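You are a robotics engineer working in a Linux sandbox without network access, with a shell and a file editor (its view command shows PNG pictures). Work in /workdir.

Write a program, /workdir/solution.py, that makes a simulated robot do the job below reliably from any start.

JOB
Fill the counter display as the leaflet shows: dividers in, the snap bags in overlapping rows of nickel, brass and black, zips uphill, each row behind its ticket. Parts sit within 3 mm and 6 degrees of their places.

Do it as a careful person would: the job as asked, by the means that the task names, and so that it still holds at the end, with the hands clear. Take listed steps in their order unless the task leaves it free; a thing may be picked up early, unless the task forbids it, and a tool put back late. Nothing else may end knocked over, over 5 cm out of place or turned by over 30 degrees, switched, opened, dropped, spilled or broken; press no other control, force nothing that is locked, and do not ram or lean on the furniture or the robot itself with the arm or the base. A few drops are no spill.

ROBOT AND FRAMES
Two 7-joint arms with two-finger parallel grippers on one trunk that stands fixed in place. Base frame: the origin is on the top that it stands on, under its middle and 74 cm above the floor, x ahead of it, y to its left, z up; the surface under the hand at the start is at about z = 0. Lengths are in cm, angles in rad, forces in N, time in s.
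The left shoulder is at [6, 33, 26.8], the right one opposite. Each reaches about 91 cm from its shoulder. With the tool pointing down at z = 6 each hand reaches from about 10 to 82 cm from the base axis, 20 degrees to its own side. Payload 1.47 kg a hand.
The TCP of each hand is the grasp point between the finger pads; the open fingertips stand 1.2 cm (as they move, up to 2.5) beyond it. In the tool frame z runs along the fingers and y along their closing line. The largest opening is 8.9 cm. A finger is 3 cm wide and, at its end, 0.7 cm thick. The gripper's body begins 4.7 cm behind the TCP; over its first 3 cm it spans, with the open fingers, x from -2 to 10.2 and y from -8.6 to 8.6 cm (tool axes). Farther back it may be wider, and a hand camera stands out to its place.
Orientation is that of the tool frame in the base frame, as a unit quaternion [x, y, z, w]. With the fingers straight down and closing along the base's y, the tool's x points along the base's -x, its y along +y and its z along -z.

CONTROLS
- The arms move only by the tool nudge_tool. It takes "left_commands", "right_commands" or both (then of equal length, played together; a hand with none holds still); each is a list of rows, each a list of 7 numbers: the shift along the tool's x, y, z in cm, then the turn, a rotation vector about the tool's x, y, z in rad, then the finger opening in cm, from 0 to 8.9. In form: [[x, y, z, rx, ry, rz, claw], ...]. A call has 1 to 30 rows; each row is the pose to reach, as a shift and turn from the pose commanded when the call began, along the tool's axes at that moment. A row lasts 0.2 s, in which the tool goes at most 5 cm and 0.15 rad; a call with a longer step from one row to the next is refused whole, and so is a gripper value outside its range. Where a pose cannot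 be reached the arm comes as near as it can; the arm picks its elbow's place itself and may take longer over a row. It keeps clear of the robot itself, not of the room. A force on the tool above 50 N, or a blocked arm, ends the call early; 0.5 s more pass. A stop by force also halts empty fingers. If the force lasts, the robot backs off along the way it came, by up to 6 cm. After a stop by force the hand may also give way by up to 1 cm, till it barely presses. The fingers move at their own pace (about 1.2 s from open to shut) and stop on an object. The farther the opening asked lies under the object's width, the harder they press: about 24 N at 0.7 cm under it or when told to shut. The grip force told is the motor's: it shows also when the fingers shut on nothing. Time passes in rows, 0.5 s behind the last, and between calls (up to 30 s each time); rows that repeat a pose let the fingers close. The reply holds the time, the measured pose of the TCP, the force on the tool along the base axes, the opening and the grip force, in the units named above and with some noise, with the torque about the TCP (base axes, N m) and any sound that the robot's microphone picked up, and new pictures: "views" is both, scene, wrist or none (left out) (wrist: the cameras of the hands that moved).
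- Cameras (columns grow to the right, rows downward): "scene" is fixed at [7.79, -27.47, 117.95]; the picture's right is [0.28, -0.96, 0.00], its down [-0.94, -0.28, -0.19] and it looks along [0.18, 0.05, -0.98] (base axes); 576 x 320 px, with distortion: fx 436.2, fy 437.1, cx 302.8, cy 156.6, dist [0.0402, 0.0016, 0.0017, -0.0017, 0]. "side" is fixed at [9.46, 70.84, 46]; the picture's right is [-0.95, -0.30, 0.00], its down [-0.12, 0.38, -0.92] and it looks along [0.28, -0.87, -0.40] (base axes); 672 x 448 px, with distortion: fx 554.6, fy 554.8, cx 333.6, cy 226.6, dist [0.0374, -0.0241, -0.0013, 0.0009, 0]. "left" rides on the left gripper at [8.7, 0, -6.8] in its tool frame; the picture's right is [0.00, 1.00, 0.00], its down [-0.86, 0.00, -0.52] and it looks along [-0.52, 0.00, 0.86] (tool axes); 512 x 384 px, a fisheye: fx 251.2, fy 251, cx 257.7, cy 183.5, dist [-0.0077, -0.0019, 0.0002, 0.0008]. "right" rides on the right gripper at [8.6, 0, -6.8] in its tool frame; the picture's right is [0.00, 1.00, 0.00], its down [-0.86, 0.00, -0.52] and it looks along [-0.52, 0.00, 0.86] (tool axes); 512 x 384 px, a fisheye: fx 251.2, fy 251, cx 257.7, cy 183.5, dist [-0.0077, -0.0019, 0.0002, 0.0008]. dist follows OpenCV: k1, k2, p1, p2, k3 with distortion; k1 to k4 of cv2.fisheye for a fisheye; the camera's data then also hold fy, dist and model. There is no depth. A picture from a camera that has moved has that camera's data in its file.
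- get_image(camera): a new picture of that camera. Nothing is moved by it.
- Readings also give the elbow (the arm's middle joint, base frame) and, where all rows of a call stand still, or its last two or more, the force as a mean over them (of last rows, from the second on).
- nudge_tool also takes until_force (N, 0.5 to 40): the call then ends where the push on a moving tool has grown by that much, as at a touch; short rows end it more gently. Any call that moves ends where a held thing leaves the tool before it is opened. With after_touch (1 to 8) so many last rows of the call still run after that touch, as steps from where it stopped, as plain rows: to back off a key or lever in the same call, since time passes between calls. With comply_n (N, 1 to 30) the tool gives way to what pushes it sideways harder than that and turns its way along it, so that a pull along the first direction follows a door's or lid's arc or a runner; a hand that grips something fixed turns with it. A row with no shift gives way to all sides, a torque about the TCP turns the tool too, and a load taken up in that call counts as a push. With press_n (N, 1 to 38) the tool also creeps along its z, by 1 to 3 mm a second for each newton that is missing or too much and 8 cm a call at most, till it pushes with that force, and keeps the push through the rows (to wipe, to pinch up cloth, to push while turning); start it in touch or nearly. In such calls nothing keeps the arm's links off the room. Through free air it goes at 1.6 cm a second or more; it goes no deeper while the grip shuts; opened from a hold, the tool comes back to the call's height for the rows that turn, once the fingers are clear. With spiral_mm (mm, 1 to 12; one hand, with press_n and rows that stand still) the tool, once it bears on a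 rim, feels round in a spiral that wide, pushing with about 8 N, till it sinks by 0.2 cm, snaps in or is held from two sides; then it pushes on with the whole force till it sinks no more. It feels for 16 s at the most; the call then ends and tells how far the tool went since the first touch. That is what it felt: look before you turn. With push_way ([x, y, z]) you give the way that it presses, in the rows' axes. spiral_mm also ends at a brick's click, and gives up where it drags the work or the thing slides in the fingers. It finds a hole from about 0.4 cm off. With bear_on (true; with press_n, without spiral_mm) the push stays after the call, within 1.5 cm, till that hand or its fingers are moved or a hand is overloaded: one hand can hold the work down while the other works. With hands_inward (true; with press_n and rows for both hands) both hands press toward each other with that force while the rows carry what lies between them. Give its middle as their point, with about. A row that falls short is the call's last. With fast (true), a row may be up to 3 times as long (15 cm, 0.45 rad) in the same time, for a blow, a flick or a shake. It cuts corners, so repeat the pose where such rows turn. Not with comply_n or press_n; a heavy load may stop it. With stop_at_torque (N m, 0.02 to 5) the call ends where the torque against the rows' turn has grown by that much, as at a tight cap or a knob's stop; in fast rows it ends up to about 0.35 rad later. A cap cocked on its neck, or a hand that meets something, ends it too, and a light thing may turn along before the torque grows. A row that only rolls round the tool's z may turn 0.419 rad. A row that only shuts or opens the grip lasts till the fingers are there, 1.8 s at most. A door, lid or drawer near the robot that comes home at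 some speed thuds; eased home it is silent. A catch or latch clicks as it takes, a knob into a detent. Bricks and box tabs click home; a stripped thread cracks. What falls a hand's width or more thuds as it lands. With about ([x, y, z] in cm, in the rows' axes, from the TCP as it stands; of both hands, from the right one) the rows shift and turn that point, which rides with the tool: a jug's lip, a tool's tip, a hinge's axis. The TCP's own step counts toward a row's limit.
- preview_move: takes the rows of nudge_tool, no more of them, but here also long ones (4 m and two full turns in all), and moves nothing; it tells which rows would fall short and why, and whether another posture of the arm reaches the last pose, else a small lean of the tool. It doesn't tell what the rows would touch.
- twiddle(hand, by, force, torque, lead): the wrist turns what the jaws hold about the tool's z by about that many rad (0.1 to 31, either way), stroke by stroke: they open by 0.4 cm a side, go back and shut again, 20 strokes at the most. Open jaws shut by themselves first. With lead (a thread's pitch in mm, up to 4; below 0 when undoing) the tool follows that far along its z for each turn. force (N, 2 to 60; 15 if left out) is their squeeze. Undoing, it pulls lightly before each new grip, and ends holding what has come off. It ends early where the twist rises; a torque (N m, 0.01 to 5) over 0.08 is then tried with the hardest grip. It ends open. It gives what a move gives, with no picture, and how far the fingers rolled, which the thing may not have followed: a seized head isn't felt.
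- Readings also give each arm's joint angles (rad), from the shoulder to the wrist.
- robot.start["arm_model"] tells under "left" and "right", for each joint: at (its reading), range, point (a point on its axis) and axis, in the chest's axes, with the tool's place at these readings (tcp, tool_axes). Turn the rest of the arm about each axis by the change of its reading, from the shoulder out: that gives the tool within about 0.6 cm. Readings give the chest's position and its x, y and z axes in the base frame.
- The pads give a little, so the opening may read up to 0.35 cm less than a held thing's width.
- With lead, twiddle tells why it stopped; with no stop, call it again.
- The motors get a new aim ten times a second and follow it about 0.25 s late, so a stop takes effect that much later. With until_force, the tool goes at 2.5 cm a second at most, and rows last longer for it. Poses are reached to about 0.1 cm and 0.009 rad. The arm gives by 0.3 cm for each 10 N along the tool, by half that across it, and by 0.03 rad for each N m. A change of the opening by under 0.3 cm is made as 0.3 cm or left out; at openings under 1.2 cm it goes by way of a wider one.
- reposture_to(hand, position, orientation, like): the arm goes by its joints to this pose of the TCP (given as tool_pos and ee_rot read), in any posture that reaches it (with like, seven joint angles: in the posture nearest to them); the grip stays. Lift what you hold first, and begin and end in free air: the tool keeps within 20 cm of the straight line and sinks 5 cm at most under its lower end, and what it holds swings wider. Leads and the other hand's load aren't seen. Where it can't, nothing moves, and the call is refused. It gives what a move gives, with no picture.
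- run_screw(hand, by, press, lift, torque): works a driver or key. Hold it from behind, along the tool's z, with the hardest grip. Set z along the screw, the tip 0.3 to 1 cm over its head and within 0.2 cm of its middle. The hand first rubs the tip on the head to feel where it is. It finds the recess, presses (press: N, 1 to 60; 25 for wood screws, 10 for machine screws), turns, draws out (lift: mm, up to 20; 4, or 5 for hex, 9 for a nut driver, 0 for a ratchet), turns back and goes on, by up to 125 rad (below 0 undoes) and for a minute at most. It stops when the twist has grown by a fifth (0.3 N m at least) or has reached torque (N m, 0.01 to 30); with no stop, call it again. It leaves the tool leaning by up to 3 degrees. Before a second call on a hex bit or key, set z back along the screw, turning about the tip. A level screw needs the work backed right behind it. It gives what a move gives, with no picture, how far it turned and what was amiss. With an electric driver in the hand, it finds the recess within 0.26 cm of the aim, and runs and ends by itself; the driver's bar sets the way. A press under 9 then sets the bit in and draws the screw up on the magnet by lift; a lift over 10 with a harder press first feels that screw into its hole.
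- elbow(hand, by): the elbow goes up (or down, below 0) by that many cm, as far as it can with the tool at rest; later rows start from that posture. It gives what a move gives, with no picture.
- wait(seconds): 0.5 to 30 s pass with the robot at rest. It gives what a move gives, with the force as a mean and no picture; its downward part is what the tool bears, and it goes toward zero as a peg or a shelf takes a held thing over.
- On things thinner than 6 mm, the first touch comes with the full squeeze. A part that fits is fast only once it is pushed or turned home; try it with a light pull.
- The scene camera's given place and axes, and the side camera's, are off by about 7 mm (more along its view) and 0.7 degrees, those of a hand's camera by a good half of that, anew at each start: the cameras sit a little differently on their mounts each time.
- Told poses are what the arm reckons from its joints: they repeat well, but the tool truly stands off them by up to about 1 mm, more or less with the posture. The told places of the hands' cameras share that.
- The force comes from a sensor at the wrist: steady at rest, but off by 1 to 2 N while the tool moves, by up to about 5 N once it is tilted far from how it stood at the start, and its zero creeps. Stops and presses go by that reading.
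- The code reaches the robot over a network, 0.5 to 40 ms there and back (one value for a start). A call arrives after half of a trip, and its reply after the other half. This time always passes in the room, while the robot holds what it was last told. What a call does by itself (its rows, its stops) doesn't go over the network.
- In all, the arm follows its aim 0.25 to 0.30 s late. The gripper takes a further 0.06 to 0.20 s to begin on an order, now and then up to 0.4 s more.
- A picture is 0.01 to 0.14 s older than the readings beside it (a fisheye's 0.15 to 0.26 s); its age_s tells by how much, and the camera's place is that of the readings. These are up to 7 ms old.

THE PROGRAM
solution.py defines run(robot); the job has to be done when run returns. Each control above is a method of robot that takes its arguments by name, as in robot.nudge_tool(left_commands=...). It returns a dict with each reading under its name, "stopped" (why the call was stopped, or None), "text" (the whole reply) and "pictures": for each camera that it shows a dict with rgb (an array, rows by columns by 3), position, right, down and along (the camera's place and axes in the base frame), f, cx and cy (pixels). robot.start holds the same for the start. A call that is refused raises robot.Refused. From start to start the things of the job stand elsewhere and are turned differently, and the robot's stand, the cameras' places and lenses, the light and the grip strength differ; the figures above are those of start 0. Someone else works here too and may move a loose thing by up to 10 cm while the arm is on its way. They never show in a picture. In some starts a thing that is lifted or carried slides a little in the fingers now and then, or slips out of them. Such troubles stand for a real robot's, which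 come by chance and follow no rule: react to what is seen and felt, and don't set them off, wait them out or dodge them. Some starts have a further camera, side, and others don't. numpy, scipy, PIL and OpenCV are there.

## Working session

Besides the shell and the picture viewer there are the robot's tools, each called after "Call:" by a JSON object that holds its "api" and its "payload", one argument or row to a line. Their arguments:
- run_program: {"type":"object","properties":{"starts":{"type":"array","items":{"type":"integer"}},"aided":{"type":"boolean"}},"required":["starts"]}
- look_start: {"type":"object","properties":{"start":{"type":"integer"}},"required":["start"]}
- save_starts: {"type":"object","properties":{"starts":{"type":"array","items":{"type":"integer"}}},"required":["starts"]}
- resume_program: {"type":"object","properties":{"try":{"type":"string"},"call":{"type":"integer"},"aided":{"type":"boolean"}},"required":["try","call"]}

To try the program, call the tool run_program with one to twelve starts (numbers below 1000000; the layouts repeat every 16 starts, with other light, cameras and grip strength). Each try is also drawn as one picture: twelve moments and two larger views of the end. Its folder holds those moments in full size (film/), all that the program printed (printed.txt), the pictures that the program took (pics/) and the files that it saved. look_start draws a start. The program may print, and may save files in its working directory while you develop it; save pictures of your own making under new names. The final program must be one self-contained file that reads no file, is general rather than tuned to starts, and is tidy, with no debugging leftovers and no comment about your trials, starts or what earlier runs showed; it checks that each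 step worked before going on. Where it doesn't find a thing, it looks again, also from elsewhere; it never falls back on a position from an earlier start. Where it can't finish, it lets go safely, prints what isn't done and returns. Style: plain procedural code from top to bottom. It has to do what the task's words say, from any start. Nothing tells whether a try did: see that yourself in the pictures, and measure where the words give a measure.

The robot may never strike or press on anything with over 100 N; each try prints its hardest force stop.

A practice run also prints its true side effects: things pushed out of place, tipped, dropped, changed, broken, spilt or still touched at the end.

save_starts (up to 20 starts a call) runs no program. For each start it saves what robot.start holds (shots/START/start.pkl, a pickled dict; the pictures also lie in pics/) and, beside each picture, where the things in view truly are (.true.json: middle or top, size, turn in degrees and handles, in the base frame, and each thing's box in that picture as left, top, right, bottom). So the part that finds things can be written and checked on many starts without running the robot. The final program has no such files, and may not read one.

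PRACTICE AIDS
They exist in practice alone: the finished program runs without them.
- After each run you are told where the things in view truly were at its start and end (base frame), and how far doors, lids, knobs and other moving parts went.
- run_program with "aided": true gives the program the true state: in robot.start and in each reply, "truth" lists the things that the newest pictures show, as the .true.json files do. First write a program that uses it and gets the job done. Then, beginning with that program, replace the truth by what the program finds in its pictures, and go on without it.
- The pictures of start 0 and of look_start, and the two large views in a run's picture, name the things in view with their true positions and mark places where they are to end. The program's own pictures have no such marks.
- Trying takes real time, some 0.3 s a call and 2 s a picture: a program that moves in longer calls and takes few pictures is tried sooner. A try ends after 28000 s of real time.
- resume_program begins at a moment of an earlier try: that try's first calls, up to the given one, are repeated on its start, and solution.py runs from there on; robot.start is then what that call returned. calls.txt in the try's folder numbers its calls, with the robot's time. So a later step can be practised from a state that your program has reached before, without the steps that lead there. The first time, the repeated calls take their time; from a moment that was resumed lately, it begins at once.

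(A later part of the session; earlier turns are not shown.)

```bash
cd /workdir; wc -l dev/p*.py; cat dev/build.sh
```

```text
  124 dev/p1_geom.py
  281 dev/p2_arm.py
   97 dev/p3_cam.py
  363 dev/p4_see.py
  490 dev/p5_job.py
 1355 total
#!/bin/bash
cd /workdir/dev
if [ "$1" = final ]; then cat p1_geom.py p2_arm.py p3_cam.py p4_see.py p5_job.py | grep -v '#dbg$' > ../solution.py
else cat p1_geom.py p2_arm.py p3_cam.py p4_see.py p5_job.py dbg.py $2 > ../solution.py; fi
python3 -c "import ast;src=open('/workdir/solution.py').read();exec(compile(src,'s','exec'),{})" && wc -l ../solution.py
```

```bash
cd /workdir/dev; cat p1_geom.py p2_arm.py
```

```text
"""Fill the counter display: dividers, three tiers of snap bags from the back, then the tickets.

Lengths are in cm and angles in rad. A pose is a pair (position, rotation matrix).
The display's frame has x to the right, y uphill and z up, seen from its ticket side.
"""
import cv2
import numpy as np
from scipy import ndimage
from scipy.optimize import least_squares
from scipy.spatial import ConvexHull
from scipy.spatial.transform import Rotation

HANDS = ('left', 'right')
FINISHES = ('nickel', 'brass', 'black')
X, Y, Z = np.eye(3)
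TABLE = np.zeros(3), np.eye(3)

# The display.
LANE_X = {'nickel': -8.26, 'brass': 0.0, 'black': 8.26}
SLOT_X = 4.136
SLOPE = np.arctan(0.409)
RAMP_Y = (-9.36, -3.53, 2.30, 11.05)
STRIP_Y = (-4.02, 1.83, 10.40)
FLOOR_Z = 0.4
POCKET_Y, POCKET_Z = -10.61, 1.56


# ---------------------------------------------------------------- geometry

def turn(axis, angle):
    x, y, z = axis
    k, angle = np.array([[0, -z, y], [z, 0, -x], [-y, x, 0]]), np.asarray(angle)[..., None, None]
    return np.eye(3) + np.sin(angle) * k + (1 - np.cos(angle)) * k @ k


def rotvec(rot):
    return Rotation.from_matrix(rot).as_rotvec()


def rotmat(vector):
    angle = np.linalg.norm(vector)
    return turn(vector / angle, angle) if angle > 1e-12 else np.eye(3)


def wrap(angle, period=2 * np.pi):
    return (angle + period / 2) % period - period / 2


def flat_pose(x, y, yaw, z=0.0):
    return np.array([x, y, z], float), turn(Z, yaw)


def yaw_of(rot):
    return np.arctan2(rot[1, 0], rot[0, 0])


def apply(pose, points):
    return np.asarray(points, float) @ pose[1].T + pose[0]


def chain(first, second):
    return apply(first, second[0]), first[1] @ second[1]


def invert(pose):
    return -pose[0] @ pose[1], pose[1].T


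def shifted(pose, shift):
    return pose[0] + shift, pose[1]


def turned(pose, angle):
    return pose[0], pose[1] @ turn(Z, angle)


def apart(a, b):
    return np.hypot(a[0] - b[0], a[1] - b[1])


def tool_down(heading, pitch=0.0):
    """Fingers down, the camera looking toward heading; pitch swings the fingers that way too."""
    return turn(Z, heading) @ turn(Y, -pitch) @ np.diag([-1.0, 1.0, -1.0])


def corners(xs, ys, zs):
    return np.array([[x, y, z] for x in xs for y in ys for z in zs], float)


def solid(points):
    """The planes of the convex hull of the points."""
    return np.unique(ConvexHull(points).equations.round(6), axis=0)


def placed(pose, planes):
    normals = planes[:, :3] @ pose[1].T
    return np.c_[normals, planes[:, 3] - normals @ pose[0]]


def distances(points, solids):
    """How far a cloud of points, or each of several clouds, keeps from each solid."""
    return [(points @ s[:, :3].T + s[:, 3]).max(-1).min(-1) for s in solids]


def clearance(points, solids):
    return min(distances(np.atleast_2d(points), solids), default=99.0)


def hidden(eye, points, solids):
    """Which points have one of the solids between them and the eye."""
    way = eye - points
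    reach = np.linalg.norm(way, axis=-1)
    way = way / reach[..., None]
    out = np.zeros(points.shape[:-1], bool)
    for s in solids:
        rate = way @ s[:, :3].T
        rate = np.where(np.abs(rate) < 1e-9, 1e-9, rate)
        t = -(points @ s[:, :3].T + s[:, 3]) / rate
        enter = np.maximum(np.where(rate < 0, t, -1e9).max(-1), 0)
        leave = np.minimum(np.where(rate > 0, t, 1e9).min(-1), reach)
        out |= leave > enter + 0.06
    return out


# ---------------------------------------------------------------- arms

CARRY_FLOOR = 7.5
HIGH = 33.0
RING = turn(Z, np.arange(16) * np.pi / 8) @ X
# Posture families: the joint that is held, its value, a seed for the wrist's bend, and a cost.
FAMILIES = ((2, 0.0, 1.2, 0.0), (4, 2.5, -0.7, 0.5), (4, -2.5, -0.7, 0.5), (2, 0.7, 1.2, 0.7), (2, -0.7, 1.2, 0.7),
            (4, 2.0, -0.9, 1.0), (4, -2.0, -0.9, 1.0), (4, 2.85, -0.5, 0.6), (4, -2.85, -0.5, 0.6))


class Setback(Exception):
    """A step didn't work out."""


def read_arm(start, hand):
    model = start['arm_model'][hand]
    chest = np.array(start['chest position'], float), np.array(start['chest axes'], float).T
    axes = np.array(model['axis']) @ chest[1].T
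    tool = apply(chest, model['tcp']), Rotation.from_matrix(chest[1] @ np.array(model['tool_axes']).T).as_matrix()
    points = apply(chest, model['point'])
    base = points[0] * [1, 1, 0]
    return {'zero': np.array(model['at']), 'range': np.array(model['range']), 'points': points, 'tool': tool,
            'axes': axes / np.linalg.norm(axes, axis=1)[:, None], 'base': base,
            'parked': solid(base + np.r_[9 * RING + 22 * Z, 10 * RING + 65 * Z])}


def forward(arm, joints):
    """The tool's pose, and a point and the axis of each joint, for one posture or a row of postures."""
    rot, shift = np.eye(3), np.zeros(3)
    points, axes = np.zeros((2, *joints.shape, 3))
    for i in range(7):
        points[..., i, :], axes[..., i, :] = rot @ arm['points'][i] + shift, rot @ arm['axes'][i]
        rot = rot @ turn(arm['axes'][i], joints[..., i] - arm['zero'][i])
        shift = points[..., i, :] - rot @ arm['points'][i]
    return (rot @ arm['tool'][0] + shift, rot @ arm['tool'][1]), points, axes


def inverse(arm, pose, seed, held_joint):
    """Joints that reach the pose from the seed with one joint held, or None."""
    joints = np.array(seed, float)
    free = [i for i in range(7) if i != held_joint]
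    for _ in range(30):
        (p, rot), points, axes = forward(arm, joints)
        miss = np.r_[(pose[0] - p) / 30, rotvec(pose[1] @ rot.T)]
        if np.abs(miss).max() < 3e-4:
            joints[[0, 2, 4, 6]] = wrap(joints[[0, 2, 4, 6]])
            return joints
        jac = np.r_[np.cross(axes, p - points).T / 30, axes.T][:, free]
        step = np.linalg.solve(jac.T @ jac + 1e-4 * np.eye(6), jac.T @ miss)
        joints[free] += step * min(1, 0.4 / np.abs(step).max())
    return None


def family_seed(arm, pose, family):
    joint, value, bend, _ = family
    wrist = pose[0] - 22 * pose[1][:, 2] - arm['base']
    seed = np.array([0, -0.6 + np.hypot(*wrist[:2]) / 45, 0, 3.4 - np.hypot(*wrist[:2]) / 32, 0, bend, 0])
    seed[joint] = value
    now = forward(arm, seed)[0][0] - arm['base']
    seed[0] = wrap(np.arctan2(wrist[1], wrist[0]) - np.arctan2(now[1], now[0])) * np.sign(arm['axes'][0][2])
    rest = forward(arm, seed)[0][1].T @ pose[1]
    seed[6] = np.arctan2(rest[1, 0] - rest[0, 1], rest[0, 0] + rest[1, 1])
    seed[6] *= np.sign(arm['axes'][6] @ arm['tool'][1][:, 2])
    return seed


def strain(arm, joints):
    """How near a posture is to a joint's end or to a singular pose; inf where it is unusable."""
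    if joints is None:
        return np.inf
    margin = np.minimum(joints - arm['range'][:, 0], arm['range'][:, 1] - joints)
    if margin.min() < 0.04 or joints[3] < 0.6 or joints[1] < -1.35 or abs(joints[0]) > 2.3:
        return np.inf
    return (3 * np.exp(-margin / 0.07).sum() + 4 * np.exp(-(joints[5] / 0.27) ** 2)
            + 3 * np.exp(-(joints[3] - 0.6) / 0.15) + 2 * max(0, -joints[1] - 0.9))


def fingertip(gap):
    """How far the fingertips stand beyond the TCP at this opening."""
    return np.sqrt(5.5 ** 2 - (gap / 2 - 0.894) ** 2) - 3.0


def hand_points(gap):
    """Points on the outside of the fingers, knuckles, body, camera and wrist, in the tool's frame."""
    g, tip = gap / 2, fingertip(gap)
    rings = [(1.5, g + 0.75, tip), (1.7, g + 1.6, tip - 3.7), (1.3, g + 4.1, tip - 6.1),
             (2.2, 5.6, -4.7), (3.0, 5.8, -9), (3.2, 3.2, -15), (3.5, 3.5, -21), (4.5, 4.5, -27)]
    points = [corners((-a, 0, a), (-b, b), (z,)) for a, b, z in rings]
    camera = [corners((x,), (-1.9, 1.9), (z,)) for x, z in ((7.3, -7.5), (10.2, -5.9), (10.2, -9))]
    wrist = [corners((-4.5, 4.5), (0,), (-15, -21, -27)), corners((0,), (-4.5, 4.5), (-15, -21))]
    return np.vstack(points + camera + wrist)


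def stand_solids(st):
    """The arms' columns, with the distance that the robot keeps from them, and the camera post."""
    columns = [solid(st['arms'][h]['base'] + np.r_[7.9 * RING - Z, 7.9 * RING + 33 * Z]) for h in HANDS]
    return columns + [solid(np.r_[6 * RING - Z, 6 * RING + 6 * Z]), solid(corners((-11, 9.5), (-4, 4), (7, 13.5))),
                      solid(np.r_[3.5 * RING, 3.5 * RING + [-14, 0, 65]])]


def tall_solids(st):
    return st['stand'] + st['tall']


def margins(st, hand, joints, points):
    """For each posture: the hand's height, and how far it and the elbow keep from the upper arms and tall things."""
    (place, rot), pivots, axes = forward(st['arms'][hand], joints)
    cloud = points @ rot.transpose(0, 2, 1) + place[:, None]
    upper = pivots[:, None, 1] + np.clip((cloud - pivots[:, None, 1]) @ axes[:, 2, :, None], 0, 30) * axes[:, None, 2]
    elbow = pivots[:, None, 3] + 7 * np.r_[np.eye(3), -np.eye(3)]
    return np.stack([cloud[..., 2].min(1), np.linalg.norm(cloud - upper, axis=2).min(1) - 8,
                     *distances(np.concatenate([cloud, elbow], 1), [st['arms'][other(hand)]['parked'], *tall_solids(st)])], 1)


def postures(st, hand, poses, gap):
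    """Postures that take the hand through the poses with local moves, as (cost, joints at the first)."""
    arm, points = st['arms'][hand], hand_points(gap)
    if any(clearance(apply(pose, points), tall_solids(st)) < 0 or apart(pose[0] - 24 * pose[1][:, 2], arm['base']) > 73
           for pose in poses):
        return []
    found = []
    for family in FAMILIES:
        if len(found) >= 2 and family[3] > min(f[0] for f in found):
            continue
        path = [inverse(arm, poses[0], family_seed(arm, poses[0], family), family[0])]
        for pose in poses[1:]:
            path.append(None if path[-1] is None else inverse(arm, pose, path[-1], family[0]))
        cost = max(strain(arm, joints) for joints in path)
        if cost < np.inf and np.ptp(path, axis=0).max() < 1.3:
            room = margins(st, hand, np.array(path), points)[:, 1:].min()
            if room >= 0:
                found.append((cost + family[3] + 2 * np.exp(-room / 0.7), path[0]))
    return sorted(found, key=lambda f: f[0])


def other(hand):
    return HANDS[1 - HANDS.index(hand)]


def joints_now(st, hand):
    return np.array(st['now'][hand + '_joint angles'])


def pose_now(st, hand):
    now = st['now']
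    return np.array(now[hand + '_tool_pos'], float), Rotation.from_quat(now[hand + '_ee_rot']).as_matrix()


def gap_now(st, hand):
    return st['now'][hand + '_finger_gap']


def effort(a, b):
    return 0.15 * np.abs(a - b).max(-1) + 0.06 * np.abs(a - b).sum(-1)


def settle(st, hand, reply, aim):
    """Take note of a move's outcome. Returns whether the hand got to its aim; raises Setback if it lost its load."""
    st['now'] = reply
    arrived = not reply['stopped'] and np.linalg.norm(aim[0] - pose_now(st, hand)[0]) < 0.6
    st['aim'][hand] = aim if arrived else pose_now(st, hand)
    if st['load'] and ('left the tool' in (reply['stopped'] or '') or gap_now(st, hand) < st['load']['least gap']):
        name, st['load'] = st['load']['name'], None
        raise Setback(f'the {name} slipped out of the fingers')
    return arrived


def rows_to(st, hand, pose, step):
    """The first call's rows on the straight way to the pose, and whether they get there."""
    shift, rot = chain(invert(st['aim'][hand]), pose)
    move = np.r_[shift, rotvec(rot)]
    count = int(np.ceil(max(1, np.linalg.norm(shift) / step, np.linalg.norm(move[3:]) / min(0.12, step * 0.15))))
    return [[*map(float, move * k / count), st['gap'][hand]] for k in range(1, min(count, 30) + 1)], count <= 30


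def slide(st, hand, pose, step=3.0, **guard):
    """Move the tool straight to the pose. Returns whether it got there without a stop."""
    while True:
        rows, last = rows_to(st, hand, pose, step)
        aim = chain(st['aim'][hand], (np.array(rows[-1][:3]), rotmat(np.array(rows[-1][3:6]))))
        arrived = settle(st, hand, st['robot'].nudge_tool(**{hand + '_commands': rows}, **guard), aim)
        if last or not arrived:
            return arrived


def can_slide(st, hand, pose):
    rows = rows_to(st, hand, pose, 99)[0]
    return 'fall short' not in st['robot'].preview_move(**{hand + '_commands': rows})['text']


def set_gap(st, hand, gap):
    """Open or shut the fingers. Returns the opening that they reach."""
    if gap != st['gap'][hand]:
        st['gap'][hand] = float(gap)
        st['now'] = st['robot'].nudge_tool(**{hand + '_commands': [[0, 0, 0, 0, 0, 0, float(gap)]]})
    return gap_now(st, hand)


def route(st, hand, goal, points):
    """Postures that lead clear of everything from where the arm is to the goal, or None."""
    start, limits = joints_now(st, hand), st['arms'][hand]['range']
    ends = margins(st, hand, np.array([start, goal]), points).min(0)
    floor = CARRY_FLOOR if st['surveyed'] else HIGH - 5
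    least = np.minimum(ends - 0.2, [floor] + [2.0] * (len(ends) - 1))

    def clear(a, b):
        return (margins(st, hand, np.linspace(a, b, 4 + int(9 * np.abs(a - b).max())), points) > least).all()

    if clear(start, goal):
        return [goal]
    stops = []
    for near, far in ((start, goal), (goal, start)):
        detours = st['dice'].normal(size=(70, 7)) * [0.3, 0.3, 0.3, 0.3, 0.3, 0.3, 0.4] - [0, 0, 0, 0.3, 0, 0, 0]
        share, size = st['dice'].uniform([[0], [0.3]], [[0.6], [1.5]], (70, 2, 1)).transpose(1, 0, 2)
        tries = np.clip(near + (far - near) * share ** 2 / 0.6 + detours * size, limits[:, 0] + 0.1, limits[:, 1] - 0.1)
        stops.append([near] + [q for q in tries if strain(st['arms'][hand], q) < 5 and clear(near, q)])
    pairs = sorted(((a, b) for a in stops[0] for b in stops[1]),
                   key=lambda p: effort(start, p[0]) + effort(*p) + effort(p[1], goal)
                   + 0.25 * ((p[0] is not start) + (p[1] is not goal)))
    for a, b in pairs[1:500]:
        if clear(a, b):
            return [q for q in (a, b) if q is not start and q is not goal] + [goal]
    return None


def swing(st, hand, joints, pose=None):
    """Go by the joints to a posture, in shorter pieces where the robot won't take it whole. Returns whether it did."""
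    robot, here = st['robot'], joints_now(st, hand)
    pose = pose or forward(st['arms'][hand], joints)[0]
    try:
        reply = robot.reposture_to(hand=hand, position=pose[0].tolist(), like=joints.tolist(),
                                   orientation=Rotation.from_matrix(pose[1]).as_quat().tolist())
    except robot.Refused:
        if np.abs(joints - here).max() < 0.5:
            return can_slide(st, hand, pose) and slide(st, hand, pose)
        return swing(st, hand, (here + joints) / 2) and swing(st, hand, joints, pose)
    arrived = settle(st, hand, reply, pose)
    if reply['stopped']:
        place = st['aim'][hand][0]
        st['tall'].append(solid(np.r_[place + 6 * RING + 3 * Z, place * [1, 1, 0] + 6 * RING]))
        rise(st, hand, place[2] + 8)
    return arrived


def travel(st, hand, pose, options):
    """Take the hand through free air to the pose, in the best of the given postures. Returns whether it got there."""
    take_over(st, hand)
    points = np.vstack([hand_points(gap_now(st, hand)), st['load']['points'] if st['load'] else np.zeros((0, 3))])
    options = sorted(options, key=lambda o: o[0] + effort(o[1], joints_now(st, hand)))
    for _, goal in (options[:3] * 2)[:4]:
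        path = route(st, hand, goal, points)
        note('  route', path and len(path), goal) if not path or len(path) > 1 else 0  #dbg
        if path and all(swing(st, hand, joints, pose if joints is goal else None) for joints in path):
            return True
    return False


def rise(st, hand, height, step=3.0):
    here = st['aim'][hand]
    if here[0][2] < height - 0.2:
        slide(st, hand, shifted(here, (height - here[0][2]) * Z), step)


def park(st, hand):
    """Swing an arm out to its own side, above everything on the table."""
    base = st['arms'][hand]['base']
    side = np.sign(base[1])
    rise(st, hand, 12)
    tries = [(base + [10, 44 * side, HIGH], tool_down(side * heading)) for heading in (0, -1.5, 3, -3)]
    options = [(o[0] + effort(o[1], joints_now(st, hand)), pose, o) for pose in tries
               for o in postures(st, hand, [pose], 8.9)[:1]]
    return any(travel(st, hand, pose, [o]) for _, pose, o in sorted(options, key=lambda o: o[0]))


def take_over(st, hand):
    """Only one arm works at a time; the other is parked."""
    if st['working'] != hand:
        st['working'] = other(hand)
        if not park(st, other(hand)):
            raise Setback(f"the {other(hand)} arm can't get out of the way")
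        st['working'] = hand
```

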